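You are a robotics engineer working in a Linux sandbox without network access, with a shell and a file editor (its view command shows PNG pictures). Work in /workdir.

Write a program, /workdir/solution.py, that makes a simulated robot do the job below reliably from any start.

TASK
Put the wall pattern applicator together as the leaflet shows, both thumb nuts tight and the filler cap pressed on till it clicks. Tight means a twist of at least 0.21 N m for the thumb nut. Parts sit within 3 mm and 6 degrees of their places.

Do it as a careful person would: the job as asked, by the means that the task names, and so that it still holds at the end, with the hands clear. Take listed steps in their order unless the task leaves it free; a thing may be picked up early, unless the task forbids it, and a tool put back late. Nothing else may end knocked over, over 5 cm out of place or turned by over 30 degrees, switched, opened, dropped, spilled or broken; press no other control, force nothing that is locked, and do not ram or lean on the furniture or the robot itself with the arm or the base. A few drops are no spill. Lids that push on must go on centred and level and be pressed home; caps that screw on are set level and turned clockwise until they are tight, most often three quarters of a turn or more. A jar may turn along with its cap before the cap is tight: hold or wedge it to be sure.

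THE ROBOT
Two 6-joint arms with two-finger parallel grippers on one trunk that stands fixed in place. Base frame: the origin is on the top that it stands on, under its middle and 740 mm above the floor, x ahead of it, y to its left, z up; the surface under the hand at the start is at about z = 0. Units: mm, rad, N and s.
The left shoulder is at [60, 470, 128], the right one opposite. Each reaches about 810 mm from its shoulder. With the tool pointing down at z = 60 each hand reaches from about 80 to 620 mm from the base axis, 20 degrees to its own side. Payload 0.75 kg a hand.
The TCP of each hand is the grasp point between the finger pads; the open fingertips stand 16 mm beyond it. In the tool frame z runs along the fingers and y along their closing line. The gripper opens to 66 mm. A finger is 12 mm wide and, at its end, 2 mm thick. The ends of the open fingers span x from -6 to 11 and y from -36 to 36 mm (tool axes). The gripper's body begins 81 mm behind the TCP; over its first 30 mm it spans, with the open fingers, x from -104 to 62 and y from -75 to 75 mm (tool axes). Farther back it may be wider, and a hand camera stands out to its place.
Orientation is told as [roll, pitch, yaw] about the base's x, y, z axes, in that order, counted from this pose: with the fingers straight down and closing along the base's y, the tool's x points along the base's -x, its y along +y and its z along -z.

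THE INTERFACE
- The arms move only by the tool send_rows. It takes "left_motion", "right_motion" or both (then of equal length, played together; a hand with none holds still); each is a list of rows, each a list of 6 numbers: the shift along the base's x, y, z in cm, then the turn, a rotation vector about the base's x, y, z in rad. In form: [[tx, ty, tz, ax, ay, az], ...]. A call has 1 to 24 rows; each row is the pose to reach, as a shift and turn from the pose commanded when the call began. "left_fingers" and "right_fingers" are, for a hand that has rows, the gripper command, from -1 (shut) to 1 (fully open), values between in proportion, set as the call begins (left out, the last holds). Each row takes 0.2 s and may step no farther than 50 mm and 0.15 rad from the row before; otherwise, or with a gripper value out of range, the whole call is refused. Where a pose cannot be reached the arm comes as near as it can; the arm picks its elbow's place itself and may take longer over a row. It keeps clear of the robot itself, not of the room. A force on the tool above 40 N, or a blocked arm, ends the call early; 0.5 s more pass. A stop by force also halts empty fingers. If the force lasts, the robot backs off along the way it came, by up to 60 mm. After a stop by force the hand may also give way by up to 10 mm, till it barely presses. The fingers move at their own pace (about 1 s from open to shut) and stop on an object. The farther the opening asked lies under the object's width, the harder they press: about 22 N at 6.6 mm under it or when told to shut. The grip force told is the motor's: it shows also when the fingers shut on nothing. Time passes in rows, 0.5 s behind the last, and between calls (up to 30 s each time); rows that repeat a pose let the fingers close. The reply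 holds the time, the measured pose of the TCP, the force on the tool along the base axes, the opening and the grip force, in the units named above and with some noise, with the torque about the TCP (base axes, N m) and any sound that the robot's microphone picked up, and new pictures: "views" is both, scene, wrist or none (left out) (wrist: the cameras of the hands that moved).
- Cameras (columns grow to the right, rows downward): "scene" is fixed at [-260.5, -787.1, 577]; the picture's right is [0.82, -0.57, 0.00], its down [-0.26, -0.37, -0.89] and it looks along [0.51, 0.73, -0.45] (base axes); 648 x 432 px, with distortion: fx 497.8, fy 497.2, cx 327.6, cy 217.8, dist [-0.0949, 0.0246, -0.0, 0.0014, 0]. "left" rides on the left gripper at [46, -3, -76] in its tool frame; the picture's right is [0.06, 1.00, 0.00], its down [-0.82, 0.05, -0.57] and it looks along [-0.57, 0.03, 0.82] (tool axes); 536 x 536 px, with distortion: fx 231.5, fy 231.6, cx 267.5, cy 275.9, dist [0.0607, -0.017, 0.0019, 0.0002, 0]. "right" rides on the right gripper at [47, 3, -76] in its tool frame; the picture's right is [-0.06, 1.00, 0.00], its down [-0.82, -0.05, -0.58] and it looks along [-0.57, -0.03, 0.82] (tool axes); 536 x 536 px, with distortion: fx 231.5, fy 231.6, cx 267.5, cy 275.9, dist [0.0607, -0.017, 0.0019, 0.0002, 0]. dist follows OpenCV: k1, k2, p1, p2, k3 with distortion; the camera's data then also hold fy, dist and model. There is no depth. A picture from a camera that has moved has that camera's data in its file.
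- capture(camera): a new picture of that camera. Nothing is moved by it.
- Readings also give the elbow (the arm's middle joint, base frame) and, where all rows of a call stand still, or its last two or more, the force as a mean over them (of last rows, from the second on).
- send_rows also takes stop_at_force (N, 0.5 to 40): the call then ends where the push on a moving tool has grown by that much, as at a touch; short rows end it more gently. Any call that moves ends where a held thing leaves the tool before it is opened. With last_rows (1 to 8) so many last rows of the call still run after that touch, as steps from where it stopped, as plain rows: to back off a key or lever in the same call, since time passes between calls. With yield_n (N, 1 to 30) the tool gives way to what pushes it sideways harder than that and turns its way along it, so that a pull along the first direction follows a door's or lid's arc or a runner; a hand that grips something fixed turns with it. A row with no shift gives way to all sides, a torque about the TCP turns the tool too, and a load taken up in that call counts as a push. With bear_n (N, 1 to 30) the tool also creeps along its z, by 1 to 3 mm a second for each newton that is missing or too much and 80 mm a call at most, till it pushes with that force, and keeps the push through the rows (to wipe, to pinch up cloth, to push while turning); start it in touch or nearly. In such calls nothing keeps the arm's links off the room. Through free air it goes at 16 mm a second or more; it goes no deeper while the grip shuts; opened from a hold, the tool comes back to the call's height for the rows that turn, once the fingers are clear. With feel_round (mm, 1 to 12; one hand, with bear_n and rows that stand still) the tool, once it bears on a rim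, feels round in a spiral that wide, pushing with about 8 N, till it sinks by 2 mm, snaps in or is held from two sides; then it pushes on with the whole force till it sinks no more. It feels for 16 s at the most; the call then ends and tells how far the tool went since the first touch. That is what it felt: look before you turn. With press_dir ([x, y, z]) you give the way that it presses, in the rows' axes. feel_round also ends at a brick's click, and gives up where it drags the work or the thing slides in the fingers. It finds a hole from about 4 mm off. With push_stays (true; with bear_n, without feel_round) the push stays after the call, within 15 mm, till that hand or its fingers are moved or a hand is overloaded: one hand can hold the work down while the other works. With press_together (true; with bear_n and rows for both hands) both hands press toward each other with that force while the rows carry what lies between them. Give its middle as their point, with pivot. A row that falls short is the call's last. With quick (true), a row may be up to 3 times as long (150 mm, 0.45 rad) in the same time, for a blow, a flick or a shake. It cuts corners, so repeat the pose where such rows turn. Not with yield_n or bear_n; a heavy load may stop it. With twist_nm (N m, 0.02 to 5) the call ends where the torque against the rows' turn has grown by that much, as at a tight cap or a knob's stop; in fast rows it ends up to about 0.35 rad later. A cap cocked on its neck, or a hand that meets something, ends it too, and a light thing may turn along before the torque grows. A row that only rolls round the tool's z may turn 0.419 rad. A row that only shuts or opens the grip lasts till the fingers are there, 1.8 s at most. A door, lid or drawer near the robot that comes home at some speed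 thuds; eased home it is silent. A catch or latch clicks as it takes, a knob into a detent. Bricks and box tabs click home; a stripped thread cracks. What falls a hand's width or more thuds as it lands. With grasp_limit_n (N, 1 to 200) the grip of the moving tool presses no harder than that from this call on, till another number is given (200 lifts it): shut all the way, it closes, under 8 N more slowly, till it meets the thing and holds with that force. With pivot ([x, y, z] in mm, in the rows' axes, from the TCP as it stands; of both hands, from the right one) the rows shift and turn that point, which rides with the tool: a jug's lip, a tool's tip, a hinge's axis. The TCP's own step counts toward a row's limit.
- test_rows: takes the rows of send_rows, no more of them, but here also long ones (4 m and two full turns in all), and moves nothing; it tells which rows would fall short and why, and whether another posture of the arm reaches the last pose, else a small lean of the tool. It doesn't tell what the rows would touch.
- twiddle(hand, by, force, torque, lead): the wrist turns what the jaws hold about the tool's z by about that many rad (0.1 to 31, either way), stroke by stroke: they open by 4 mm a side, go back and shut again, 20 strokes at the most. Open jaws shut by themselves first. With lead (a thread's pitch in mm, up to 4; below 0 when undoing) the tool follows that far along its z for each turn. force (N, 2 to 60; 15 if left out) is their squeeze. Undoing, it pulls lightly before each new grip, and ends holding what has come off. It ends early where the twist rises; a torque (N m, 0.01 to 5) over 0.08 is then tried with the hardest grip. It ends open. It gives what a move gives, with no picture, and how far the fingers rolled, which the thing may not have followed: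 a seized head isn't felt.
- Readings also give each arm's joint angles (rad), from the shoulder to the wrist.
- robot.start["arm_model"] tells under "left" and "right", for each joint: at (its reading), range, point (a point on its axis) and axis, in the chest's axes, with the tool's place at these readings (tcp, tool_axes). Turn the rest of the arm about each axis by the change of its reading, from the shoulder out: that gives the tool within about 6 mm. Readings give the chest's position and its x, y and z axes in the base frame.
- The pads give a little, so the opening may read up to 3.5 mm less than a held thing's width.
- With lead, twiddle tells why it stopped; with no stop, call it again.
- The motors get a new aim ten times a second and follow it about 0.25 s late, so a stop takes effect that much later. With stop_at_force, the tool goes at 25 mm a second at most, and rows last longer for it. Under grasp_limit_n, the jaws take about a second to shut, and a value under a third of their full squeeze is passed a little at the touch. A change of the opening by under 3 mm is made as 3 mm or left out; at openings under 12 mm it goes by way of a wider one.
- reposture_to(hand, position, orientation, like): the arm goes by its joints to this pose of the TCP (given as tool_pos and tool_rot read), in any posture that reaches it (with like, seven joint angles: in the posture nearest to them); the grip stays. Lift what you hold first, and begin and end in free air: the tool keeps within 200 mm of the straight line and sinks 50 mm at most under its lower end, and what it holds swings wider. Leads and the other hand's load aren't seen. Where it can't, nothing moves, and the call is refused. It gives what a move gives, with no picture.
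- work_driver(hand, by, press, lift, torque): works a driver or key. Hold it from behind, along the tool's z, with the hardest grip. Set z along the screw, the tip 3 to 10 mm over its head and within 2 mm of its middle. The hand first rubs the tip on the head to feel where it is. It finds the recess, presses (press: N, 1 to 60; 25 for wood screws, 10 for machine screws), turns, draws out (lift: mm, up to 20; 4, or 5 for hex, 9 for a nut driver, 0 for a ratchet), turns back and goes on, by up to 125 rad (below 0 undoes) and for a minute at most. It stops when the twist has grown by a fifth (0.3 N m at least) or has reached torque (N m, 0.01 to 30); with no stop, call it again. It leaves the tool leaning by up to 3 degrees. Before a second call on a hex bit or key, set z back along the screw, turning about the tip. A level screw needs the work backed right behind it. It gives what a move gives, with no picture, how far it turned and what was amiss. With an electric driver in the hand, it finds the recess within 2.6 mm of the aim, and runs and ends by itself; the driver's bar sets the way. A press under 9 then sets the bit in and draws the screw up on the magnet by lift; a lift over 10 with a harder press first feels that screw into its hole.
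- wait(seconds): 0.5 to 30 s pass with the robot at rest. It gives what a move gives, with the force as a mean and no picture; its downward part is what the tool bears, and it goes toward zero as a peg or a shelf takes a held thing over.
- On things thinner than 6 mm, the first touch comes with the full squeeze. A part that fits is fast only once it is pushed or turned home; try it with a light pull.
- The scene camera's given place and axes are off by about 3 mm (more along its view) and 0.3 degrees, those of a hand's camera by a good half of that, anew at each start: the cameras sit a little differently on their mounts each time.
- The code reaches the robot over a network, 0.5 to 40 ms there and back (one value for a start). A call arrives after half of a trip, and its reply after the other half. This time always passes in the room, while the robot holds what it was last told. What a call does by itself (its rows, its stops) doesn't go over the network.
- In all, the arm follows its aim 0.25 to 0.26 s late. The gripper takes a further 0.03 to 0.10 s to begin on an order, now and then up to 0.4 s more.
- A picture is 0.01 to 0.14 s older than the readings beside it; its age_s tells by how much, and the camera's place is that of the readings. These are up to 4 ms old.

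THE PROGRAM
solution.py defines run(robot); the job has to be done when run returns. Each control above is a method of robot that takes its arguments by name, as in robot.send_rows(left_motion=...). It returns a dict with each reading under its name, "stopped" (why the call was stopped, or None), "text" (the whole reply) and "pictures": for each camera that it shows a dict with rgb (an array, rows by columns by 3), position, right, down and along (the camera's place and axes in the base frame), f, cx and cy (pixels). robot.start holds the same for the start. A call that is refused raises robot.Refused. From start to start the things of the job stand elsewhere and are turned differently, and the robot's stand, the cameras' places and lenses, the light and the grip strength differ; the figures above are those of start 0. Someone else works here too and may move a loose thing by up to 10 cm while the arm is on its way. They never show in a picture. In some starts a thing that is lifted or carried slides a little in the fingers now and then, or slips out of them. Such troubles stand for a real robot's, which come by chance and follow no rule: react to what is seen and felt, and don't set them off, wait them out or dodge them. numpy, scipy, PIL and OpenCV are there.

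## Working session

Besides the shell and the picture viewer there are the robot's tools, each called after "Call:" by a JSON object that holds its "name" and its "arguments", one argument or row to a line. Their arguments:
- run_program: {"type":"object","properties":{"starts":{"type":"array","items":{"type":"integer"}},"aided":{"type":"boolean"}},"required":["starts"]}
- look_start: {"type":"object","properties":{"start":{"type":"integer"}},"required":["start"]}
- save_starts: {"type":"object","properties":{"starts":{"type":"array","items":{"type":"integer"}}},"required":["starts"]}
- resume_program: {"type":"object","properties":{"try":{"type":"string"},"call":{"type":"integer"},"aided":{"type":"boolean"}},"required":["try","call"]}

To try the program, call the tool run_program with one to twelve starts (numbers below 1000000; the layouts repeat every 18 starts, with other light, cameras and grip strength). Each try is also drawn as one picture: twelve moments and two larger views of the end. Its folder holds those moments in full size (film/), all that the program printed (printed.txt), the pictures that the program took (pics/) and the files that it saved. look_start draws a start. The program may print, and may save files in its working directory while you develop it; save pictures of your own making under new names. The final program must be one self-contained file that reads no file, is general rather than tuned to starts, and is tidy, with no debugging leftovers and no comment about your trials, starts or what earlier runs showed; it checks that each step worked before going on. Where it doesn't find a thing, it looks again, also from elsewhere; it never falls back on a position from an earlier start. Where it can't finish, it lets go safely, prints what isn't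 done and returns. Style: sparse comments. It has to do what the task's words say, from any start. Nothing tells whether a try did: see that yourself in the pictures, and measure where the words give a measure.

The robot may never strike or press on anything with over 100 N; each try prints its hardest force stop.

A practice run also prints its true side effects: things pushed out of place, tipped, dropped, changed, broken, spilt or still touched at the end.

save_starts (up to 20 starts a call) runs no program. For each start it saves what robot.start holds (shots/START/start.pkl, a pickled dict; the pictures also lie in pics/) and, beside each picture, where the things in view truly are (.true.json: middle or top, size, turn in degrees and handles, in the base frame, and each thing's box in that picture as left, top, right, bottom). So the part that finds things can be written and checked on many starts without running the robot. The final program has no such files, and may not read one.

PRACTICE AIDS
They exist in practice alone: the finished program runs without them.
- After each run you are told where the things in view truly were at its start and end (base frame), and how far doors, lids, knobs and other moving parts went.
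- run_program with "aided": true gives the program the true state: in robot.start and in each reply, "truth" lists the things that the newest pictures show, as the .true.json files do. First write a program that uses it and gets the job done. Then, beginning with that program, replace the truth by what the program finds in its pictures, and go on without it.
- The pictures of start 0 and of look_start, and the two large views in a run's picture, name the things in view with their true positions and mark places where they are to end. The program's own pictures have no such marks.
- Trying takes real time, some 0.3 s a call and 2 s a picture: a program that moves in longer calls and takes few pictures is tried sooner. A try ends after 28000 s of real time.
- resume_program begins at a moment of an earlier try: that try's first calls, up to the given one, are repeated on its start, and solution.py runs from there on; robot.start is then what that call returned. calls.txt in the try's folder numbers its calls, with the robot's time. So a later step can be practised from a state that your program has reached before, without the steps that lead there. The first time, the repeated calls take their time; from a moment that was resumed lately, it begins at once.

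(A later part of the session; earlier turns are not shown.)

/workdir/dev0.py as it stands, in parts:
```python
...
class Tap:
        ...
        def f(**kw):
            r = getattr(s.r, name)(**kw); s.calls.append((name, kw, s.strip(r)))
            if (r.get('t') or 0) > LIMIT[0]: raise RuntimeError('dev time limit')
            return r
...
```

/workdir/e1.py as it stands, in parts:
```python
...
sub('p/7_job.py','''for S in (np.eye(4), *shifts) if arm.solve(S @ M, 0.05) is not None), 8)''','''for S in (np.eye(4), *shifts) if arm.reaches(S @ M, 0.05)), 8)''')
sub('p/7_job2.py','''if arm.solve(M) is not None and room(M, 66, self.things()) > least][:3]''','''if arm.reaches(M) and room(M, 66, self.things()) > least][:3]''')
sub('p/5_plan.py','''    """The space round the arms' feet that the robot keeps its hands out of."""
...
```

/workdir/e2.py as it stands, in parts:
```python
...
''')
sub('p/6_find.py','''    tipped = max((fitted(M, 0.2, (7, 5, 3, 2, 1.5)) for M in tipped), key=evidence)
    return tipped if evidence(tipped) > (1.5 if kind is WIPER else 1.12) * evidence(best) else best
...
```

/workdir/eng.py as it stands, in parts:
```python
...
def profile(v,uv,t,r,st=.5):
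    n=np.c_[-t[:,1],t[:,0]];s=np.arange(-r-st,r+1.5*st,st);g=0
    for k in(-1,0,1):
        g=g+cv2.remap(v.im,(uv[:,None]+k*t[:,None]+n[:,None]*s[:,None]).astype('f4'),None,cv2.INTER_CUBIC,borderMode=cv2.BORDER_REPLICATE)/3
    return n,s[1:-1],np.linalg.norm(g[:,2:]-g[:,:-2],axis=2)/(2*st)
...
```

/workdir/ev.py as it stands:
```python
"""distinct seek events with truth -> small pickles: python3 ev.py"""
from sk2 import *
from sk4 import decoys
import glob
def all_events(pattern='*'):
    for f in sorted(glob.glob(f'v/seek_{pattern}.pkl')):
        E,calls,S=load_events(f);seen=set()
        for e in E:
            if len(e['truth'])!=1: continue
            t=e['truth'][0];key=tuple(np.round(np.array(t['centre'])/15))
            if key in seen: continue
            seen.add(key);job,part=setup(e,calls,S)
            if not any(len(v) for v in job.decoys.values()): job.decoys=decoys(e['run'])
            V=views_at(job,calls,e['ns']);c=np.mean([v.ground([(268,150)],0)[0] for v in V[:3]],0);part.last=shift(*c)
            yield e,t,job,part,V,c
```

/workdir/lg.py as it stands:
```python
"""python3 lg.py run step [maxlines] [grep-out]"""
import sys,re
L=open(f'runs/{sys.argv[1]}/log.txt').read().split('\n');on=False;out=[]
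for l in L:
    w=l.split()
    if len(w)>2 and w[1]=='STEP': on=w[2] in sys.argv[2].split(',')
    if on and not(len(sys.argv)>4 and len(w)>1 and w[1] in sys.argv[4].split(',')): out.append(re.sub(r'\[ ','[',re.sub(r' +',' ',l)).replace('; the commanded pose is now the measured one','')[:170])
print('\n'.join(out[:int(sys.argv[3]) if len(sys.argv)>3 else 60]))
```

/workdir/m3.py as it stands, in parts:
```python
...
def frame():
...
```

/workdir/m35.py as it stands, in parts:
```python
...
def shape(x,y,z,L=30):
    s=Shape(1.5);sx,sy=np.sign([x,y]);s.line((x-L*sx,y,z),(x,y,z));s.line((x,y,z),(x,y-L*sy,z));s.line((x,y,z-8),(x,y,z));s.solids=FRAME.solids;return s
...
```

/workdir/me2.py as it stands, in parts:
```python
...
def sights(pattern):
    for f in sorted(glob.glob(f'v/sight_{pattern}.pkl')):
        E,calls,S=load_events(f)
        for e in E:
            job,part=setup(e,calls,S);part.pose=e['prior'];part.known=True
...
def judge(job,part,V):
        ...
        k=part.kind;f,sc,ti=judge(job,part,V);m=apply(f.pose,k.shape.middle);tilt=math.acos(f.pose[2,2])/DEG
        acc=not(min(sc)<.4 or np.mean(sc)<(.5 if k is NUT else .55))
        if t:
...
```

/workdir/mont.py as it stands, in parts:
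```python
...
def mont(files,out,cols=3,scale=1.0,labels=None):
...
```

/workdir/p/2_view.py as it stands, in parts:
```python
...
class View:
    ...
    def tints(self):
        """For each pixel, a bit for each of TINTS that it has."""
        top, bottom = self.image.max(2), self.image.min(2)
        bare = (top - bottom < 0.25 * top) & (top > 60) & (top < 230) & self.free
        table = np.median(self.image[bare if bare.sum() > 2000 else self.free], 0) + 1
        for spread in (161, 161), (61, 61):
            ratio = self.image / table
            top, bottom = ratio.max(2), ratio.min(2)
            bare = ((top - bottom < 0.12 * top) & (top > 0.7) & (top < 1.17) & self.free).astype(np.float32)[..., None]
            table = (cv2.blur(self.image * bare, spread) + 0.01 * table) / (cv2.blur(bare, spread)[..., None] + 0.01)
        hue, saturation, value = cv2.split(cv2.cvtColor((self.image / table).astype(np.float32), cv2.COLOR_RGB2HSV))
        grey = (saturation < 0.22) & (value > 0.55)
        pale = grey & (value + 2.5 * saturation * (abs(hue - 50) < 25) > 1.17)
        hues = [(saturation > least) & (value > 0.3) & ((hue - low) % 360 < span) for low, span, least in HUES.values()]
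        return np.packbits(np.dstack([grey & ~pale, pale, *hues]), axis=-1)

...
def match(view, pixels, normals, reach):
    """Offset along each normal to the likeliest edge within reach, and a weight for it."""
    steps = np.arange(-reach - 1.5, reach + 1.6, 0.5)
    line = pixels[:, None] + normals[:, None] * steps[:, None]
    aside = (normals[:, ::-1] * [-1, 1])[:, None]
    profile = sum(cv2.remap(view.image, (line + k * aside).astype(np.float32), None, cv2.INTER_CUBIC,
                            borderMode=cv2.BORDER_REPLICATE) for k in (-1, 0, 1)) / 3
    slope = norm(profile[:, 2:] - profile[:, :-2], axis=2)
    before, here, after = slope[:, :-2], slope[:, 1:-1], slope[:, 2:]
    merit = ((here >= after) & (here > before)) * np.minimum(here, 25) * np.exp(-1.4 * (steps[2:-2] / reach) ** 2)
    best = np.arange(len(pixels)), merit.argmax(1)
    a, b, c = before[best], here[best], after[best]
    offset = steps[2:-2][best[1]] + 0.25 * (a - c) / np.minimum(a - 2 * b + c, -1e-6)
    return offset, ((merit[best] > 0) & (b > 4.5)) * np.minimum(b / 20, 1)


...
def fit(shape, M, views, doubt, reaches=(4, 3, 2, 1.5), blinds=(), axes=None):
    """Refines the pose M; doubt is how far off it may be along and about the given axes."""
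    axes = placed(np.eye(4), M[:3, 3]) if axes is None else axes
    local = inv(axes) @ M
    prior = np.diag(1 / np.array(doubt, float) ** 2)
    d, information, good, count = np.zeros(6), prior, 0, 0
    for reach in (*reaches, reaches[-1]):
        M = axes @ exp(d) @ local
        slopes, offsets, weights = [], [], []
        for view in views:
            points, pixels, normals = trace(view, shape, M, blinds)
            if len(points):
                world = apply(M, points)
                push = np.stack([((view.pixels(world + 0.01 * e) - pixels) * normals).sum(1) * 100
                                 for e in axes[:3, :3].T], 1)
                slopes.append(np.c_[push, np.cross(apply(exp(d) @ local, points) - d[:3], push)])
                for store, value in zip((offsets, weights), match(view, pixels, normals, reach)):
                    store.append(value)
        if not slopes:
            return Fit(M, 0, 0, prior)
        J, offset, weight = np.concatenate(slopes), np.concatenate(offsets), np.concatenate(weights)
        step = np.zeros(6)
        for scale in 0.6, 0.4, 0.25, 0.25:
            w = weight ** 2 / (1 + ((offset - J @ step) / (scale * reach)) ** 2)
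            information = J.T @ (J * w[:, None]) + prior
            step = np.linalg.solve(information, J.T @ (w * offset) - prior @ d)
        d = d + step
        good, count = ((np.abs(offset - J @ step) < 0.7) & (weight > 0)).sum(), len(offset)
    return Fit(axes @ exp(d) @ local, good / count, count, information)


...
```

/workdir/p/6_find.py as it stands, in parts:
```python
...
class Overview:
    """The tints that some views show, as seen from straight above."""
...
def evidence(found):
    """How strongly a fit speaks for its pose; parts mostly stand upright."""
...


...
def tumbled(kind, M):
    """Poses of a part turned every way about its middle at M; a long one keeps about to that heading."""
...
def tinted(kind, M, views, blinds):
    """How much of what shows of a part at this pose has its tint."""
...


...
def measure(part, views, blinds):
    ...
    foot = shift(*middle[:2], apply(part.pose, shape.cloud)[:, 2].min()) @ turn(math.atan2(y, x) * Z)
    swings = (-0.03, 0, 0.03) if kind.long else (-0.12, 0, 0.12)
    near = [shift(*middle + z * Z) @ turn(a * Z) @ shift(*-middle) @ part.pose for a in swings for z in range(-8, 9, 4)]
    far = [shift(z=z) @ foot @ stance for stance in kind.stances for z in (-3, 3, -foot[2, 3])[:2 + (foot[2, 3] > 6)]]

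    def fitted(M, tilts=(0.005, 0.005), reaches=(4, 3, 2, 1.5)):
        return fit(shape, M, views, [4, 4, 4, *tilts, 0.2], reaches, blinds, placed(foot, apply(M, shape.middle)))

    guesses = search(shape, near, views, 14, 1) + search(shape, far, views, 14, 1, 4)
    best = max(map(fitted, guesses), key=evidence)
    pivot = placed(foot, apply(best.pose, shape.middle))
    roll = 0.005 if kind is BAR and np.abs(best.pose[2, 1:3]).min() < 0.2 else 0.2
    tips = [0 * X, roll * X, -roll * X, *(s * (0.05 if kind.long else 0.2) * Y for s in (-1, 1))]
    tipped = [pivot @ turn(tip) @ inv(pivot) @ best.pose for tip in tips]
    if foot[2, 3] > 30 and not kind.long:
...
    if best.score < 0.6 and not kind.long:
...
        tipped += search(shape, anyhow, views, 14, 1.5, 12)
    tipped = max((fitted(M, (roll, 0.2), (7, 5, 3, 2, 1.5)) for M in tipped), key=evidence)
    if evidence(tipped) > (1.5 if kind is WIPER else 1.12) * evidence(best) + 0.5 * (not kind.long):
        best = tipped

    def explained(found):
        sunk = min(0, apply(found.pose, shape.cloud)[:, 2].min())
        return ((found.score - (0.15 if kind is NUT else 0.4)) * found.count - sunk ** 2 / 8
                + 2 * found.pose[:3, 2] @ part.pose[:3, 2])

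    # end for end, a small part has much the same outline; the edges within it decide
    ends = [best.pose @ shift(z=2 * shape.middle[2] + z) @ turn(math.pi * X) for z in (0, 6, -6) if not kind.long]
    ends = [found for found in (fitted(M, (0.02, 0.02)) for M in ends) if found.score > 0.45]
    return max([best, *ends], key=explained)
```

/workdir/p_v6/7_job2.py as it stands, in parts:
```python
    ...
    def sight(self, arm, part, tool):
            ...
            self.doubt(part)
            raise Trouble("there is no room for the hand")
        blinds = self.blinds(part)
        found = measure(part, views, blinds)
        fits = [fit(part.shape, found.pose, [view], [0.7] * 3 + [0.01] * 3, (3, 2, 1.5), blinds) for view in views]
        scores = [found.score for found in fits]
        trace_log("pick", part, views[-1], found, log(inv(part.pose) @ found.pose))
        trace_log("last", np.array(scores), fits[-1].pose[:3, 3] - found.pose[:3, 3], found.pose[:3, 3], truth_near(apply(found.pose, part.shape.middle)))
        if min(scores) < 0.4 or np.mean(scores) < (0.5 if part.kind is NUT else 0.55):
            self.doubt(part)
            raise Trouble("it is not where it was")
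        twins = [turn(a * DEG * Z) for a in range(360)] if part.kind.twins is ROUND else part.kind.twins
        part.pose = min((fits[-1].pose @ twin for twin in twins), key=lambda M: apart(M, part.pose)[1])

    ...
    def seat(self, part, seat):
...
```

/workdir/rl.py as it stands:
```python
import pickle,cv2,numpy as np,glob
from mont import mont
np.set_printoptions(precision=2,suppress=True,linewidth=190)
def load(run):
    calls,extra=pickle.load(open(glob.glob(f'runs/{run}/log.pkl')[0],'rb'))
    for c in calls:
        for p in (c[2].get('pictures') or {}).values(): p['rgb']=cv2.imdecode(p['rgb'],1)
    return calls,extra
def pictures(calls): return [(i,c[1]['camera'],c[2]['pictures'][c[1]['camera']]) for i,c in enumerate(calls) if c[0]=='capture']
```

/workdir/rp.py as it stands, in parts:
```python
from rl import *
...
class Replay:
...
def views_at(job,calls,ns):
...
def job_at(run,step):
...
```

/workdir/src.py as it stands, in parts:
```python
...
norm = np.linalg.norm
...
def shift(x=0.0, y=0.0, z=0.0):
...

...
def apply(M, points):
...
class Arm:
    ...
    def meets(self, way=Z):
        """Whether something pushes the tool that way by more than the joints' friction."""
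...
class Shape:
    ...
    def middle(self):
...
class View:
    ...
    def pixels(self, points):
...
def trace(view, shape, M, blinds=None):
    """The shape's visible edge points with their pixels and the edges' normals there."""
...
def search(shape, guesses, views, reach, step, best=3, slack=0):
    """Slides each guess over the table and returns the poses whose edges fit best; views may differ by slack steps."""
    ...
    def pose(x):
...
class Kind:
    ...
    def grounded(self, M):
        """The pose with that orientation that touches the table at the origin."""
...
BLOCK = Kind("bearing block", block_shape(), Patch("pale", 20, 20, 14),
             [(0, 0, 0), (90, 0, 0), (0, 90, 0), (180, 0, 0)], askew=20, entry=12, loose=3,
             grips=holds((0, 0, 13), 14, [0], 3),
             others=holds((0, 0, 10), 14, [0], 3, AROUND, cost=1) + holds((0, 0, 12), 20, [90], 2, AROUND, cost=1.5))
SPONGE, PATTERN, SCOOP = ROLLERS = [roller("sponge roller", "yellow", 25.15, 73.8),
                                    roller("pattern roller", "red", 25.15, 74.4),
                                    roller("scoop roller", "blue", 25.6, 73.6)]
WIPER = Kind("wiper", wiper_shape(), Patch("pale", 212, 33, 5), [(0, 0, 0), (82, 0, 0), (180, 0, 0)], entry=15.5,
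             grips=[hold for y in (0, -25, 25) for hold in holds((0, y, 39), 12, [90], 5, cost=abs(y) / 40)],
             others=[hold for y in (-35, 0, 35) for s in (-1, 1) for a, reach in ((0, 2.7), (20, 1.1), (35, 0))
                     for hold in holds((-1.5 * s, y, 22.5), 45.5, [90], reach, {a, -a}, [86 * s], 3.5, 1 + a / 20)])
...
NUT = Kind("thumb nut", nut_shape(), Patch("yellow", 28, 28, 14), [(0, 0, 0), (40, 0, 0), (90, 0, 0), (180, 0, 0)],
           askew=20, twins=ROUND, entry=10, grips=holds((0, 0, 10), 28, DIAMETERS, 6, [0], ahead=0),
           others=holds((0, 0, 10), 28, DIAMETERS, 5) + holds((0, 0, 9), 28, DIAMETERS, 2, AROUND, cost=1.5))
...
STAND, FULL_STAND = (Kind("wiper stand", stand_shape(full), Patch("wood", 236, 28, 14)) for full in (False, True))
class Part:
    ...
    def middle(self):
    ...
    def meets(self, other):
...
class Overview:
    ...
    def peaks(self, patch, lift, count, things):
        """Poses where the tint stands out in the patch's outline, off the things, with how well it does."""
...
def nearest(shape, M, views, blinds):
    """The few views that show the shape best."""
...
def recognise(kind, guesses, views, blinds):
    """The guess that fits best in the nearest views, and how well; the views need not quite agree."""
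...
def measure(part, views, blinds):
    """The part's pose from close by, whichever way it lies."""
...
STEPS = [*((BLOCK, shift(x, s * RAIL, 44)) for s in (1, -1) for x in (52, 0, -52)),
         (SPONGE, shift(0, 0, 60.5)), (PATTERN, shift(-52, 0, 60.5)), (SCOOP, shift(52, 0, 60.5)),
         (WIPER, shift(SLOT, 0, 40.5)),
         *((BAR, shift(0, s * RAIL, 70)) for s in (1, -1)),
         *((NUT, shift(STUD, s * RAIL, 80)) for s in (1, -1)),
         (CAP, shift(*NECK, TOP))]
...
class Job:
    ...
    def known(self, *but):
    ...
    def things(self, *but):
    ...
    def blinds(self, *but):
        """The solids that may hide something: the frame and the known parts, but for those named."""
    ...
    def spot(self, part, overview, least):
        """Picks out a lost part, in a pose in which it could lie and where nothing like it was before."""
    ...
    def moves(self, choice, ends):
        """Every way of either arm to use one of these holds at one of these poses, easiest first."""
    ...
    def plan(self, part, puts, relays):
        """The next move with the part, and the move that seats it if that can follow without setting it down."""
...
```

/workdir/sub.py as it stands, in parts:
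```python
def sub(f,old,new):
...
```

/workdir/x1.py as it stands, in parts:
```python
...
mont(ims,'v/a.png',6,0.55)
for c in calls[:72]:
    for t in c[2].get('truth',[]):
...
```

View /workdir/v/a.png

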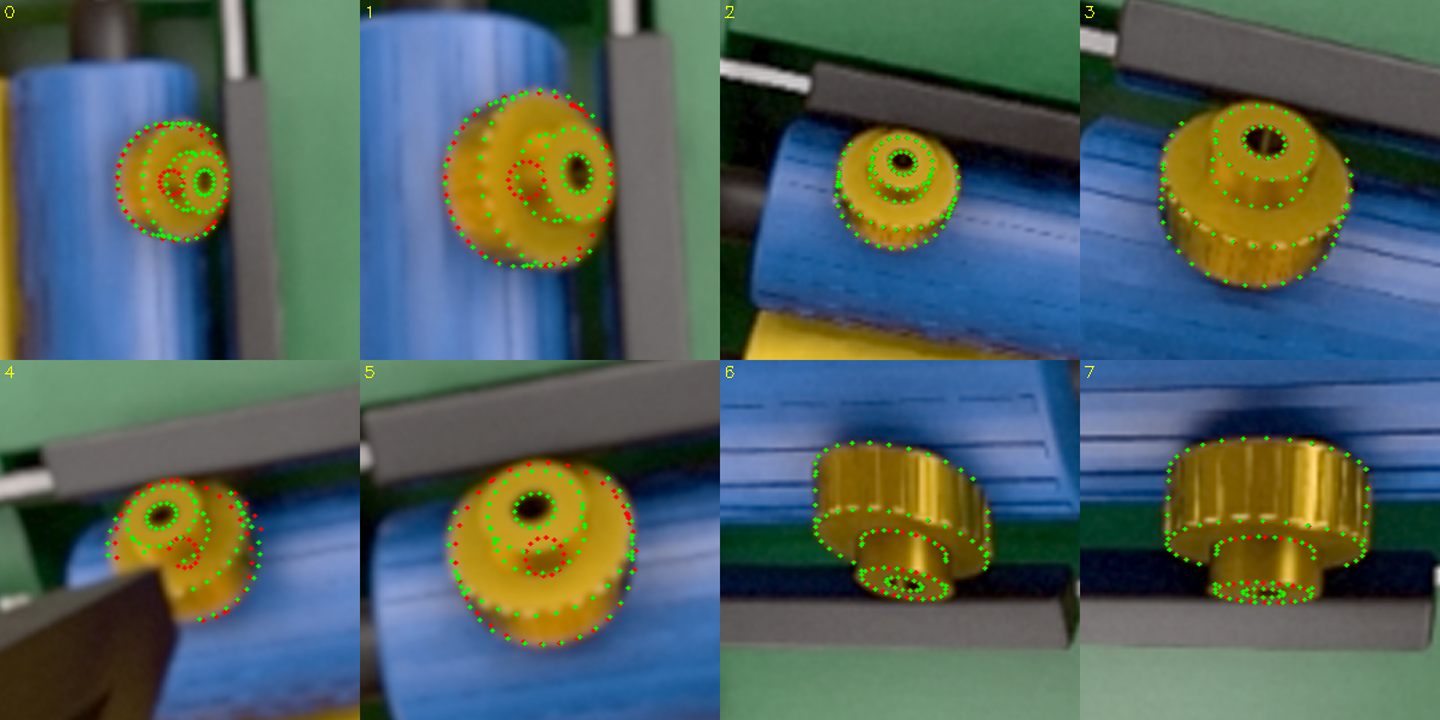

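```bash
cd /workdir && python3 - <<'E'
from sub import sub
sub('p/6_find.py','''    guesses = search(shape, near, views, 14, 1) + search(shape, far, views, 14, 1, 4)
''','''    def explained(found):
        sunk = min(0, apply(found.pose, shape.cloud)[:, 2].min())
        return ((found.score - (0.15 if kind is NUT else 0.4)) * found.count - sunk ** 2 / 8
                + 2 * found.pose[:3, 2] @ part.pose[:3, 2])

    guesses = search(shape, near, views, 14, 1) + search(shape, far, views, 14, 1, 4)
''')
sub('p/6_find.py','''    if foot[2, 3] > 30 and not kind.long:
        tipped += search(shape, tumbled(kind, pivot), views, 8, 1, 8, slack=1)
    if best.score < 0.6 and not kind.long:
        anyhow = [shift(*middle[:2], 1) @ kind.grounded(M) for M in tumbled(kind, foot)]
        tipped += search(shape, anyhow, views, 14, 1.5, 12)
    tipped = max((fitted(M, (roll, 0.2), (7, 5, 3, 2, 1.5)) for M in tipped), key=evidence)
    if evidence(tipped) > (1.5 if kind is WIPER else 1.12) * evidence(best) + 0.5 * (not kind.long):
        best = tipped

    def explained(found):
        sunk = min(0, apply(found.pose, shape.cloud)[:, 2].min())
        return ((found.score - (0.15 if kind is NUT else 0.4)) * found.count - sunk ** 2 / 8
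                + 2 * found.pose[:3, 2] @ part.pose[:3, 2])

''','''    perched = foot[2, 3] > 30 and not kind.long
    if perched:
        tipped += guesses[:2] + [M for at in (pivot, shift(*middle))
                                 for M in search(shape, tumbled(kind, at), views, 10, 1, 8, slack=1)]
    if best.score < 0.6 and not kind.long:
        anyhow = [shift(*middle[:2], 1) @ kind.grounded(M) for M in tumbled(kind, foot)]
        tipped += search(shape, anyhow, views, 14, 1.5, 12)
    tipped = max((fitted(M, (roll, 0.2), (7, 5, 3, 2, 1.5)) for M in tipped), key=explained if perched else evidence)
    if (explained(tipped) > 1.1 * explained(best) if perched
            else evidence(tipped) > (1.5 if kind is WIPER else 1.12) * evidence(best) + 0.5 * (not kind.long)):
        best = tipped

''')
sub('p/7_job2.py','''        if min(scores) < 0.4 or np.mean(scores) < (0.5 if part.kind is NUT else 0.55):
''','''        plain = part.kind.patch.tint == "pale" or found.pose[2, 2] > 0.99 and found.pose[2, 3] < 15
        if (min(scores) < 0.4 or np.mean(scores) < (0.5 if part.kind is NUT else 0.55) or found.count < 30
                or not plain and tinted(part.kind, found.pose, views, blinds) < 0.3):
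''')
E
python3 build.py dev0.py dev1.py; sed -i 's/acc=not(min(sc)<.4 or/acc=not(f.count<30 or k.patch.tint!="pale" and ti<.3 or min(sc)<.4 or/' me2.py
(OMP_NUM_THREADS=1 timeout 560 python3 me2.py '04*' > /tmp/a.txt 2>&1 & OMP_NUM_THREADS=1 timeout 560 python3 me2.py '0[23]*' > /tmp/b.txt 2>&1; wait); cat /tmp/a.txt /tmp/b.txt | awk '{print $1}' | sort | uniq -c;  cat /tmp/a.txt /tmp/b.txt | grep -v -E "^(ok|none)" | grep -v 3017 | head -40; ls v/sight_* | wc -l; tail -n 3 /tmp/b.txt
```

```text
     14 FALSE
      3 WRONG
      3 lost
     29 none
     32 ok
FALSE 042 3009 753 thumb n [410 -20  13] 117 [0.7  0.67] 137 t0.33
lost 042 3012 556 wiper [334  40  22] 0 [349  46  57] 14 [0.   0.98] 41 t0.00
FALSE 042 3012 865 thumb n [166 130  15] 73 [0.73 0.51] 184 t0.99
FALSE 042 3012 1238 thumb n [227 428  37] 92 [0.42 0.69] 178 t0.42
FALSE 042 3012 1353 thumb n [ 352 -104    9] 52 [0.61 0.68] 147 t0.61
WRONG 042 3013 1122 thumb n [222 262  83] 99 [239 237  88] 0 [0.51 0.6 ] 173 t0.34
lost 042 3013 1140 thumb n [242 237  80] 30 [239 237  88] 0 [0.38 0.55] 42 t0.00
FALSE 042 3013 1299 thumb n [242  95  90] 99 [0.6 0.4] 177 t0.56
lost 042 3014 594 pattern [388 309  44] 18 [381 311  56] 50 [0.52 0.39] 176 t0.99
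WRONG 042 3015 761 thumb n [329 -25  82] 13 [337 -25  88] 134 [0.54 0.59] 96 t0.81
WRONG 042 3015 1313 filler  [167 188  16] 83 [173 188  14] 97 [0.77 0.88] 166 t0.90
10
```

```bash
cd /workdir && python3 - <<'E'
from sub import sub
sub('p/6_find.py','''        tipped += guesses[:2] + [M for at in (pivot, shift(*middle))
                                 for M in search(shape, tumbled(kind, at), views, 10, 1, 8, slack=1)]
''','''        tipped += guesses[:2] + [M for z in (-6, 0, 6)
                                 for M in search(shape, tumbled(kind, shift(z=z) @ pivot), views, 10, 1, 6, slack=1)]
''')
sub('p/7_job2.py','''        plain = part.kind.patch.tint == "pale" or found.pose[2, 2] > 0.99 and found.pose[2, 3] < 15
        if (min(scores) < 0.4 or np.mean(scores) < (0.5 if part.kind is NUT else 0.55) or found.count < 30
                or not plain and tinted(part.kind, found.pose, views, blinds) < 0.3):
''','''        plain = part.kind.patch.tint == "pale" or found.pose[2, 2] > 0.99 and found.pose[2, 3] < 15
        if (min(scores) < 0.4 or np.mean(scores) < (0.5 if part.kind is NUT else 0.55) or found.count < 30
                or not plain and tinted(part.kind, found.pose, views, blinds) < 0.35
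                or any(other.seated and Part(part.kind, found.pose).meets(other) for other in self.known(part))):
''')
E
python3 build.py dev0.py dev1.py; OMP_NUM_THREADS=1 python3 me2.py '042_start3015' 2>&1 | grep -v ^none; cat > x11.py <<'E'
from me2 import *
from ev import all_events
for e,t,job,part,V,c in all_events('042_start3014'):
    if part.kind is PATTERN: job.spot(part,Overview(V[:3],c[:2],(240,240)),.68);P=part.pose;print(part.middle,P[2,:3])
for e,t,job,part,V in sights('042_start3014'):
    if e['n']==594:
        part.pose=P;f,sc,ti=judge(job,part,V);print(f.pose[:3,3],f.pose[2,:3],sc,ti)
        part.pose=f.pose;seat=STEPS[7][1];puts=job.moves(part.kind.grips,[job.frame@seat@tw for tw in part.kind.twins]);m,p=job.plan(part,puts,0);print(m.cost,m.arm.side,(part.pose@m.hold.pose)[2,:3],m is p)
E
python3 x11.py 2>&1 | tail
```

```text
ok 042 3015 426 wiper [348 -61  52] 14 [352 -59  57] 13 [0.6  0.75] 280 t0.00
ok 042 3015 747 thumb n [332 -26  90] 142 [337 -25  88] 134 [0.69 0.62] 190 t0.89
ok 042 3015 754 thumb n [332 -25  89] 140 [337 -25  88] 134 [0.78 0.68] 183 t0.83
ok 042 3015 761 thumb n [332 -26  89] 139 [337 -25  88] 134 [0.49 0.63] 165 t0.83
ok 042 3015 885 thumb n [331 -25  88] 135 [337 -25  88] 134 [0.69 0.71] 184 t0.79
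ok 042 3015 909 thumb n [ 99 200  14] 90 [104 200  14] 90 [0.82 0.79] 138 t0.99
ok 042 3015 1032 thumb n [ 224 -452    8] 179 [ 231 -452    8] 180 [0.65 0.62] 200 t0.96
ok 042 3015 1036 thumb n [ 224 -452   10] 180 [ 231 -452    8] 180 [0.63 0.53] 182 t0.94
ok 042 3015 1064 thumb n [ 99 153  14] 90 [105 154  14] 90 [0.89 0.78] 153 t0.98
ok 042 3015 1091 thumb n [ 81 195   8] 179 [ 86 195   8] 180 [0.64 0.72] 192 t0.94
ok 042 3015 1117 thumb n [304 157  20] 90 [309 158  20] 90 [0.81 0.74] 139 t0.93
ok 042 3015 1138 thumb n [304 157  22] 90 [309 158  20] 90 [0.79 0.81] 138 t0.88
ok 042 3015 1157 thumb n [304 157  20] 90 [309 158  20] 90 [0.91 0.77] 138 t0.96
ok 042 3015 1280 filler  [ 237 -126   87] 143 [ 242 -125   86] 144 [0.88 0.91] 197 t0.99
WRONG 042 3015 1313 filler  [167 188  16] 83 [173 188  14] 97 [0.77 0.88] 166 t0.90
ok 042 3015 1319 filler  [169 187  13] 97 [173 188  14] 97 [0.76 0.89] 211 t0.94
ok 042 3015 1326 filler  [167 187  13] 97 [173 188  14] 97 [0.86 0.76] 100 t0.98
[387.18 312.06  56.53] [-0.02  0.38  0.93]
[387.34 310.74  54.33] [-0.02  0.38  0.93] [np.float64(0.625), np.float64(0.59375)] 0.9888268156424581
0.26510462790063855 left [-0.22  0.33 -0.92] True
```

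```bash
cd /workdir && python3 - <<'E'
from sub import sub
sub('p/7_job2.py','''        plain = part.kind.patch.tint == "pale" or found.pose[2, 2] > 0.99 and found.pose[2, 3] < 15
        if (min(scores) < 0.4 or np.mean(scores) < (0.5 if part.kind is NUT else 0.55) or found.count < 30
''','''        pale = part.kind.patch.tint == "pale"
        plain = pale or found.pose[2, 2] > 0.99 and found.pose[2, 3] < 15
        if (min(scores) < 0.4 or np.mean(scores) < 0.5 + 0.05 * pale or found.count < 30
''')
sub('p/2_view.py','''(top > 60) & (top < 230) & self.free''','''(top > 60) & self.free''')
sub('p/2_view.py','''        pale = grey & (value + 2.5 * saturation * (abs(hue - 50) < 25) > 1.17)
''','''        pale = grey & (value + 2.5 * saturation * (abs(hue - 50) < 25) > 1.17)
        pale |= grey & (table.max(2) > 215) & (abs(value - 1) > 0.06)  # on a glaring table, shade gives things away
''')
E
python3 build.py dev0.py dev1.py; sed -i 's/^for c in calls\[:72\]:$/for c in []:/; s/^T={}/print(camera_pose(calls[0][2]["pictures"]["right"])[:3,3], Arm(Replay(calls),"right").mount[:3,3]);T={}/' x1.py; python3 x1.py 2>&1 | tail -22; cat stk.py
```

```text
69 found sponge roller 0.82 [390.87 425.84  40.  ] [0. 0. 1.] sponge roller [390.0, 425.0, 40.0] yaw -90.0 tilt 9
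69 found pattern roller 0.74 [298.81 426.41  40.11] [-0. -0.  1.] pattern roller [300.0, 425.0, 40.0] yaw -90.0 tilt 9
69 found scoop roller 0.80 [209.82 427.14  40.49] [0. 0. 1.] scoop roller [210.0, 425.0, 40.0] yaw -90.0 tilt 9
69 found wiper stand 1.00 [ 408.5  -159.76   10.04] [0.   0.01 1.  ] paint wiper [411.0, -160.0, 28.0] yaw -90.0 tilt 2
69 found wiper 0.75 [ 403.77 -157.38   28.05] [ 0.01 -0.    1.  ] paint wiper [411.0, -160.0, 28.0] yaw -90.0 tilt 2
69 found keeper bar 0.81 [ 261.67 -340.77    5.01] [-0. -0.  1.] keeper bar [266.0, -342.0, 5.0] yaw -100.0 tilt 0
69 found filler cap 0.89 [260.97 -87.76   8.01] [-0. -0.  1.] filler cap [263.0, -87.0, 8.0] yaw -73.0 tilt 0
69 found thumb nut 0.85 [330.12 -31.07   8.  ] [ 0. -0.  1.] thumb nut [332.0, -31.0, 8.0] yaw -133.0 tilt 0
69 found thumb nut 0.81 [191.61 -72.67   7.97] [ 0. -0.  1.] thumb nut [194.0, -74.0, 8.0] yaw -141.0 tilt 0
69 found bearing block 0.71 [ 291.26 -146.1    13.01] [-0.  0.  1.] bearing block [293.0, -146.0, 13.0] yaw 11.0 tilt 0
69 found bearing block 0.67 [  96.21 -291.15   13.  ] [-0.  0.  1.] bearing block [101.0, -294.0, 13.0] yaw -92.0 tilt 0
69 found bearing block 0.63 [ 207.88 -274.21   10.  ] [-1.    0.01 -0.  ] None
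left [ 47.25  -3.17 -76.58] [ 1.51  0.41  0.05 -4.36 -0.13  3.52 -0.16 -1.81  1.42  0.16 -0.09 -0.19 -0.01 -0.16 -0.01] 11
right [ 43.78   2.09 -72.25] [ 0.16  0.07 -0.13 -1.07  1.37 -2.62  0.16  1.81  2.13  0.25 -0.01 -1.   -0.11 -0.12 -0.01] 11
[ 288.2 -105.4  304.2] [ 47.43   3.11 -75.6 ]
"""re-runs the stock-taking of logged runs and compares with the logged one"""
from rp import *
import sys
for run in sys.argv[1:]:
    run=os.path.basename(run);job,calls,LOG=job_at(run,0);old=[(p.kind,p.middle) for p in job.known()]
    n0=int([l for l in open(f'runs/{run}/log.txt') if ' STEP 0 ' in l][0].split()[0])
    V=views_at(job,calls,[n for n in range(n0+1) if calls[n][0]=='capture'])
    job.parts=[Part(k) for k,_ in STEPS]+[Part(STAND)];job.clutter=[];src.TXT.clear();job.take_stock(Overview(V))
    diff=[(p.kind.name,p.middle.round()) for p in job.known() if not any(k is p.kind and norm(m-p.middle)<6 for k,m in old)]
    M={}
    for l in src.TXT:
        w=l.split();i=next(i for i,x in enumerate(w) if i>1 and x[0].isdigit());M[' '.join(w[2:i])]=float(w[i])
    print(run,len(old),len(job.known()),diff,' '.join('%s%.2f'%(k[:3]+k[-1],v) for k,v in M.items()),flush=True)
```

View /workdir/v/a.png

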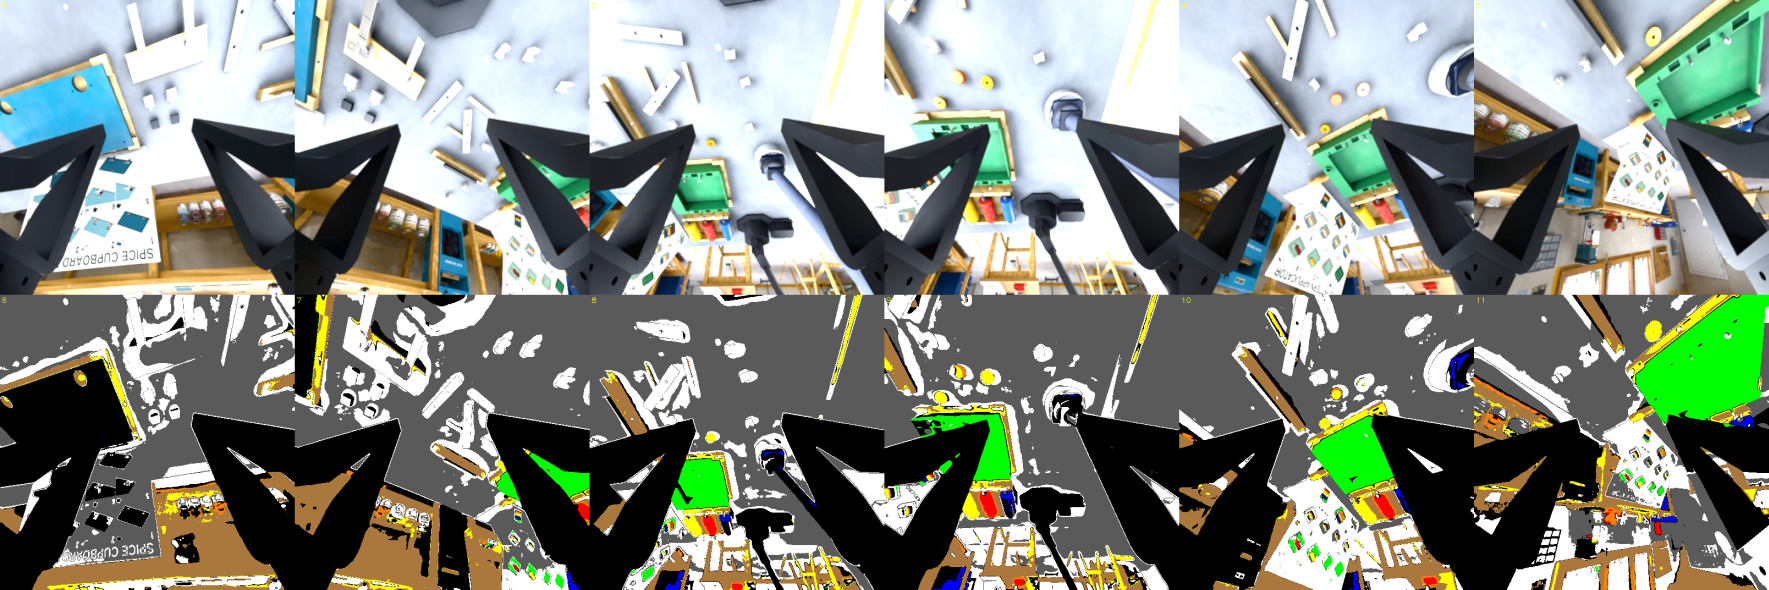

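```bash
cd /workdir && cat > x12.py <<'E'
from rp import *
job,calls,LOG=job_at('042_start3017',0)
V=views_at(job,calls,[n for n in range(72) if calls[n][0]=='capture'])
job.parts=[Part(k) for k,_ in STEPS]+[Part(STAND)];job.clutter=[];o=Overview(V)
T=[(66,-117),(71,-238),(101,-294),(293,-146),(477,-84),(567,-101)]
P=o.peaks(BLOCK.patch,0,40,job.things());ims=[]
for t in T:
    r=[(i,round(float(m),2),M[:2,3]-t) for i,(m,M) in enumerate(P) if norm(M[:2,3]-t)<18]
    s,M=recognise(BLOCK,[shift(t[0]-3,t[1]+2)@x for x in BLOCK.stances],V,job.blinds());print(t,r,'%.2f'%s,M[:3,3],M[2,:3])
    for v in nearest(BLOCK.shape,M,V,job.blinds()):
        c=v.pixels(apply(M,(0,0,13)));sc=3;A=np.array([[sc,0,100-c[0]*sc],[0,sc,100-c[1]*sc]])
        im=cv2.warpAffine((255*(v.rgb[:,:,::-1]/255)**3).astype('u1'),A,(200,200),flags=cv2.INTER_CUBIC);ims.append(im)
mont(ims,'v/a.png',9)
E
python3 x12.py 2>&1 | tail
```

```text
(66, -117) [(7, 0.43, array([3., 2.]))] 0.53 [  76.88 -110.05   10.03] [-1. -0. -0.]
(71, -238) [(2, 0.47, array([ 1., -3.]))] 0.50 [  55.15 -240.09   10.  ] [-1.  0. -0.]
(101, -294) [(1, 0.49, array([-2.,  2.]))] 0.54 [  96.22 -291.37    0.01] [ 0. -0.  1.]
(293, -146) [(4, 0.45, array([-2.,  4.]))] 0.61 [ 288.95 -130.47   10.  ] [-1.  0.  0.]
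(477, -84) [(22, 0.32, array([0., 5.]))] 0.50 [475.7  -63.4   10.01] [-1.  0.  0.]
(567, -101) [(27, 0.32, array([ 0., -5.]))] 0.47 [568.99 -85.17  10.  ] [-1.  0.  0.]
```

View /workdir/v/a.png

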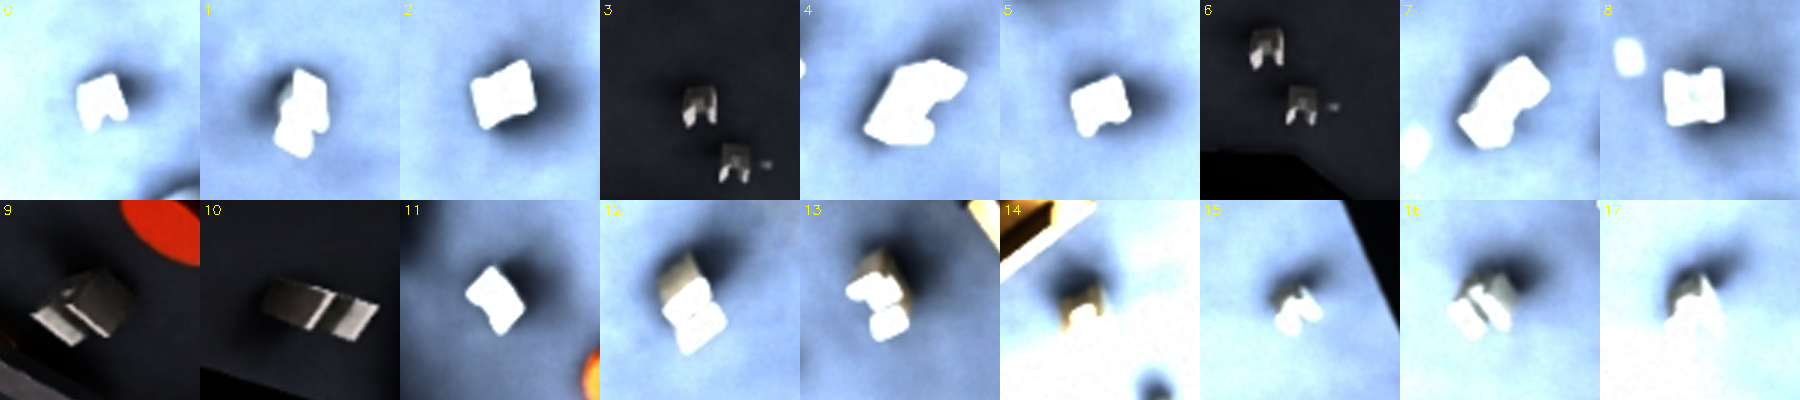

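```bash
cd /workdir && python3 - <<'E'
from sub import sub
sub('p/2_view.py','''    """Offset along each normal to the likeliest edge within reach, and a weight for it."""''','''    """Offset along each normal to the likeliest edge within reach, a weight for it, and whether glare hides it."""''')
sub('p/2_view.py','''    return offset, ((merit[best] > 0) & (b > 4.5)) * np.minimum(b / 20, 1)
''','''    weight = ((merit[best] > 0) & (b > 4.5)) * np.minimum(b / 20, 1)
    return offset, weight, (profile[:, abs(steps) < 1.6].min((1, 2)) > 247) & (weight == 0)
''')
sub('p/2_view.py','''        slopes, offsets, weights = [], [], []
''','''        slopes, matches = [], []
''')
sub('p/2_view.py','''                for store, value in zip((offsets, weights), match(view, pixels, normals, reach)):
                    store.append(value)
''','''                matches.append(match(view, pixels, normals, reach))
''')
sub('p/2_view.py','''        J, offset, weight = np.concatenate(slopes), np.concatenate(offsets), np.concatenate(weights)
''','''        J, offset, weight, glare = map(np.concatenate, (slopes, *zip(*matches)))
''')
sub('p/2_view.py','''.sum(), len(offset)
''','''.sum(), len(offset) - 0.8 * glare.sum()
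''')
E
python3 build.py dev0.py dev1.py; python3 x12.py 2>&1 | tail;  python3 x1.py 2>&1 | grep -E "block|bar" | cut -c1-130
```

```text
(66, -117) [(7, 0.43, array([3., 2.]))] 0.59 [  76.88 -110.05   10.03] [-1. -0. -0.]
(71, -238) [(2, 0.47, array([ 1., -3.]))] 0.58 [  68.05 -238.23    0.  ] [0. 0. 1.]
(101, -294) [(1, 0.49, array([-2.,  2.]))] 0.64 [  96.22 -291.37    0.01] [ 0. -0.  1.]
(293, -146) [(4, 0.45, array([-2.,  4.]))] 0.64 [ 288.95 -130.47   10.  ] [-1.  0.  0.]
(477, -84) [(22, 0.32, array([0., 5.]))] 0.56 [471.56 -83.06   0.  ] [-0.  0.  1.]
(567, -101) [(27, 0.32, array([ 0., -5.]))] 0.51 [568.99 -85.17  10.  ] [-1.  0.  0.]
69 found keeper bar 0.86 [ 261.67 -340.77    5.01] [-0. -0.  1.] keeper bar [266.0, -342.0, 5.0] yaw -100.0 tilt 0
69 found keeper bar 0.66 [ 283.54 -507.18   13.  ] [-0. -0.  1.] None
69 found bearing block 0.75 [  96.21 -291.15   13.  ] [-0.  0.  1.] bearing block [101.0, -294.0, 13.0] yaw -92.0 tilt 0
69 found bearing block 0.74 [ 291.26 -146.1    13.01] [-0.  0.  1.] bearing block [293.0, -146.0, 13.0] yaw 11.0 tilt 0
69 found bearing block 0.70 [  64.86 -113.26   13.  ] [-0. -0. -1.] bearing block [66.0, -117.0, 13.0] yaw 105.0 tilt 0
69 found bearing block 0.67 [  66.54 -236.26   13.  ] [ 0. -0.  1.] bearing block [71.0, -238.0, 13.0] yaw -75.0 tilt 0
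69 found bearing block 0.65 [ 207.88 -274.21   10.  ] [-1.    0.01 -0.  ] None
69 found bearing block 0.63 [ 344.35 -493.91    9.99] [-1. -0. -0.] None
```

```bash
cd /workdir && grep -E "^(1141|1145) " runs/042_start3016/log.txt | cut -c1-200; for s in 3007 3009 3012 3013 3014 3015 3016 3019 3022; do echo $s $(python3 lg.py 042_start$s 9 400 | grep -E "witness|side|TROUBLE|FORCED" | awk '{ if ($2=="witness") printf "W %s dy%s | ", $5, $7; else if ($2=="side") printf "S %s ", $4; else if ($2=="FORCED") printf "F%s ", $3; else {$1="";$2="";$3=""; printf "T:%s | ", $0}}'); done;  grep -h "wiper truth" runs/042_start*/log.txt | cut -c1-130 | head -20
```

```text
1141 pick thumb nut score 0.91/100 [ 13.88   4.19 -22.99   0.01  -0.05  -6.87]
1141 last [0.98 1.  ] [-0.01 -0.16  0.06] [ 629.57 -204.35    0.98] thumb nut [628.0, -205.0, 8.0] yaw 89.0 tilt 0
1141 plan thumb nut False right [-0.34 -0.   -0.94] 0.94 [180.  80.   0.] [0. 0. 1.]
1145 pick thumb nut score 0.82/83 [ 0.85  0.4  -1.04 -0.36 -0.56 97.76]
1145 last [0 0] [0. 0. 0.] [ 630.41 -204.11    0.  ] thumb nut [628.0, -205.0, 8.0] yaw 89.0 tilt 0
1145 TROUBLE thumb nut it is not where it was
1145 FAILED thumb nut it is not where it was
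3007 T: it does not sit right in the fingers | S 0.30/87 W 0.69/178 dy16.91 | S 0.82/106 W 0.69/186 dy-0.15 | F-8 T: it is not all the way down | S 0.72/95 W 0.60/184 dy-0.6 |
3009 S 0.98/146 W 0.69/184 dy2.09 | F12 T: it is not all the way down | S 0.97/150 W 0.74/193 dy1.9 |
3012 S 0.90/119 W 0.65/186 dy-1.18 | F12 T: it is not at its place | T: it is not where it was | T: it is not where it was | S 0.87/126 W 0.58/172 dy-1.3 |
3013 S 0.97/121 W 0.80/176 dy-0.5 | F-15 T: it is not all the way down | S 0.92/131 W 0.78/194 dy-0.08 |
3014 S 0.26/95 W 0.67/181 dy-0.54 | S 0.89/149 W 0.70/204 dy-2.57 | F4 T: it is not all the way down | S 0.94/150 W 0.72/189 dy-0.21 |
3015 S 0.41/110 W 0.68/180 dy-2.37 | S 0.92/106 W 0.66/173 dy-1.37 | F8 T: it is not all the way down | S 0.90/119 W 0.73/183 dy-0.93 |
3016 S 0.98/108 W 0.76/181 dy0.73 | F15 T: it is not all the way down | S 0.93/96 W 0.77/189 dy-1.66 |
3019 S 0.93/92 W 0.77/184 dy-1.43 | F12 T: it is not all the way down | S 0.70/101 W 0.68/155 dy-1. |
3022 S 0.93/101 W 0.74/184 dy-2.24 | F4 T: it is not all the way down | S 0.96/105 W 0.77/214 dy-0.63 | T: it is not all the way down | S 0.97/90 W 0.82/184 dy-1.44 |
496 wiper truth paint wiper [399.0, 30.0, 95.0] yaw -90.0 tilt 1 [396.18  28.09  94.11]
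539 wiper truth paint wiper [401.0, 32.0, 88.0] yaw -90.0 tilt 0 [397.05  29.13  90.8 ]
486 wiper truth paint wiper [351.0, 81.0, 93.0] yaw -90.0 tilt 2 [347.23  83.02  94.71]
527 wiper truth paint wiper [349.0, 82.0, 91.0] yaw -90.0 tilt 0 [345.43  84.42  91.37]
483 wiper truth paint wiper [349.0, 31.0, 90.0] yaw 90.0 tilt 1 [347.97  27.59  91.1 ]
688 wiper truth paint wiper [351.0, 31.0, 87.0] yaw 90.0 tilt 1 [348.45  26.81  88.89]
380 wiper truth paint wiper [348.0, 130.0, 91.0] yaw -90.0 tilt 1 [350.17 128.05  91.31]
423 wiper truth paint wiper [352.0, 131.0, 89.0] yaw 90.0 tilt 1 [354.02 128.75  90.29]
959 wiper truth paint wiper [402.0, 78.0, 95.0] yaw 90.0 tilt 0 [409.15  78.52  95.5 ]
1004 wiper truth paint wiper [402.0, 81.0, 89.0] yaw -90.0 tilt 0 [409.31  80.21  90.7 ]
398 wiper truth paint wiper [348.0, -68.0, 90.0] yaw 89.0 tilt 1 [343.69 -69.52  91.21]
441 wiper truth paint wiper [349.0, -67.0, 94.0] yaw 90.0 tilt 3 [344.71 -67.38  93.46]
519 wiper truth paint wiper [399.0, 80.0, 95.0] yaw -91.0 tilt 0 [402.44  80.59  94.45]
564 wiper truth paint wiper [401.0, 81.0, 90.0] yaw -90.0 tilt 2 [403.62  81.52  91.26]
404 wiper truth paint wiper [401.0, 82.0, 88.0] yaw -90.0 tilt 1 [396.15  82.45  90.46]
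448 wiper truth paint wiper [400.0, 83.0, 87.0] yaw -90.0 tilt 1 [394.46  83.93  91.55]
465 wiper truth paint wiper [398.0, 183.0, 94.0] yaw 90.0 tilt 1 [398.95 185.88  93.84]
508 wiper truth paint wiper [400.0, 183.0, 92.0] yaw 90.0 tilt 1 [400.99 185.21  93.6 ]
554 wiper truth paint wiper [400.0, 181.0, 90.0] yaw 90.0 tilt 0 [400.05 183.46  90.97]
```

```bash
cd /workdir && cat > x13.py <<'E'
from rp import *
job,calls,LOG=job_at('042_start3016',12)
e=[x for x in LOG if x[0]==1141 and x[1]=='pick'][0];part=[p for p in job.parts if p.kind is NUT][0];part.pose=e[7]
V=views_at(job,calls,[1143,1145]);blinds=job.blinds(part)
f=measure(part,V,blinds);print(f.pose,f.score,f.count)
for v in V: print(len(trace(v,NUT.shape,f.pose,blinds)[0]),len(trace(v,NUT.shape,f.pose)[0]),v.eye)
print([x[7] for x in LOG if x[0]==1145 and x[1]=='pick'])
print([(p.kind.name,p.middle) for p in job.parts if p.kind is NUT])
E
python3 x13.py 2>&1 | tail -20; python3 lg.py 042_start3007 9 22 | cut -c1-150
```

```text
[[   0.79    0.35   -0.5   636.89]
 [  -0.47    0.87   -0.14 -202.9 ]
 [   0.39    0.35    0.86   -0.17]
 [   0.      0.      0.      1.  ]] 0.6785714285714286 28.0
13 65 [ 531.3  -188.09  156.76]
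12 59 [ 567.09 -235.85  118.24]
[array([[  -0.14,   -0.99,   -0.01,  630.41],
       [   0.99,   -0.14,   -0.  , -204.11],
       [   0.  ,   -0.01,    1.  ,    0.  ],
       [   0.  ,    0.  ,    0.  ,    1.  ]])]
[('thumb nut', array([ 629.57, -204.35,    8.98])), ('thumb nut', array([ 630.46, -204.27,    8.  ]))]
384 STEP 9 wiper t 705.60
384 plan wiper False right [-0.33 0.07 -0.94] 2.80 [220. 0. 190.] [0.71 0. 0.71]
390 pick wiper score 0.71/470 [-4.41 3.93 0.14 -0. 0.01 -1.09]
390 last [0.57 0.84] [-0.19 -0.15 -0.21] [574.45 -298.49 -3.03] paint wiper [563.0, -281.0, 5.0] yaw -135.0 tilt 81
390 plan wiper False right [-0.36 0.07 -0.93] 2.40 [220. 0. 190.] [0.71 0. 0.71]
400 down 6.34 19.22 60.80
402 gripped 44.00 0.00 [-3.1 -1.34 -6.31 0. -0.02 -0.01] [1.2 0.7 -0.5]
405 slide? wiper score 0.61/207 [0.05 0.18 -0.87 0.18 0.99 0.37]
405 slide? wiper score 0.78/279 [25.88 0.05 -8.42 -0.02 0.4 1.01]
405 load wiper score 0.78/279 [25.88 0.05 -8.42 -0.02 0.4 1.01]
410 offered wiper score 0.66/329 [6.9 -6.22 -0.49 -0.32 -0.29 0.66]
410 true [207.67 30.03 198.35] paint wiper [206.0, 6.0, 203.0] yaw -108.0 tilt 45
418 down 0.13 1.38 44.00
419 gripped 11.20 0.00 [-1.98 -2.3 1.2 -0. 0. -0. ] [-1.1 0.5 1.4]
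426 slide? wiper score 0.60/81 [0.02 0. 1.22 -0.14 2.74 0.26]
426 slide? wiper score 0.76/123 [20.73 -0.04 1.82 -0.22 2.09 0.31]
426 load wiper score 0.76/123 [20.73 -0.04 1.82 -0.22 2.09 0.31]
426 TROUBLE wiper it does not sit right in the fingers
430 slide? wiper score 0.80/123 [-0.01 0.19 -1.75 -0.01 -0.07 -0.12]
430 load wiper score 0.74/123 [0. 0.12 -0.06 0.01 -0.05 -0.12]
436 put -0.23 [-0.9 2.2 14. ]
439 plan wiper True right [-0.34 0. -0.94] 0.72 [397.06 27.44 40.5 ] [0. 0. 1.]
```

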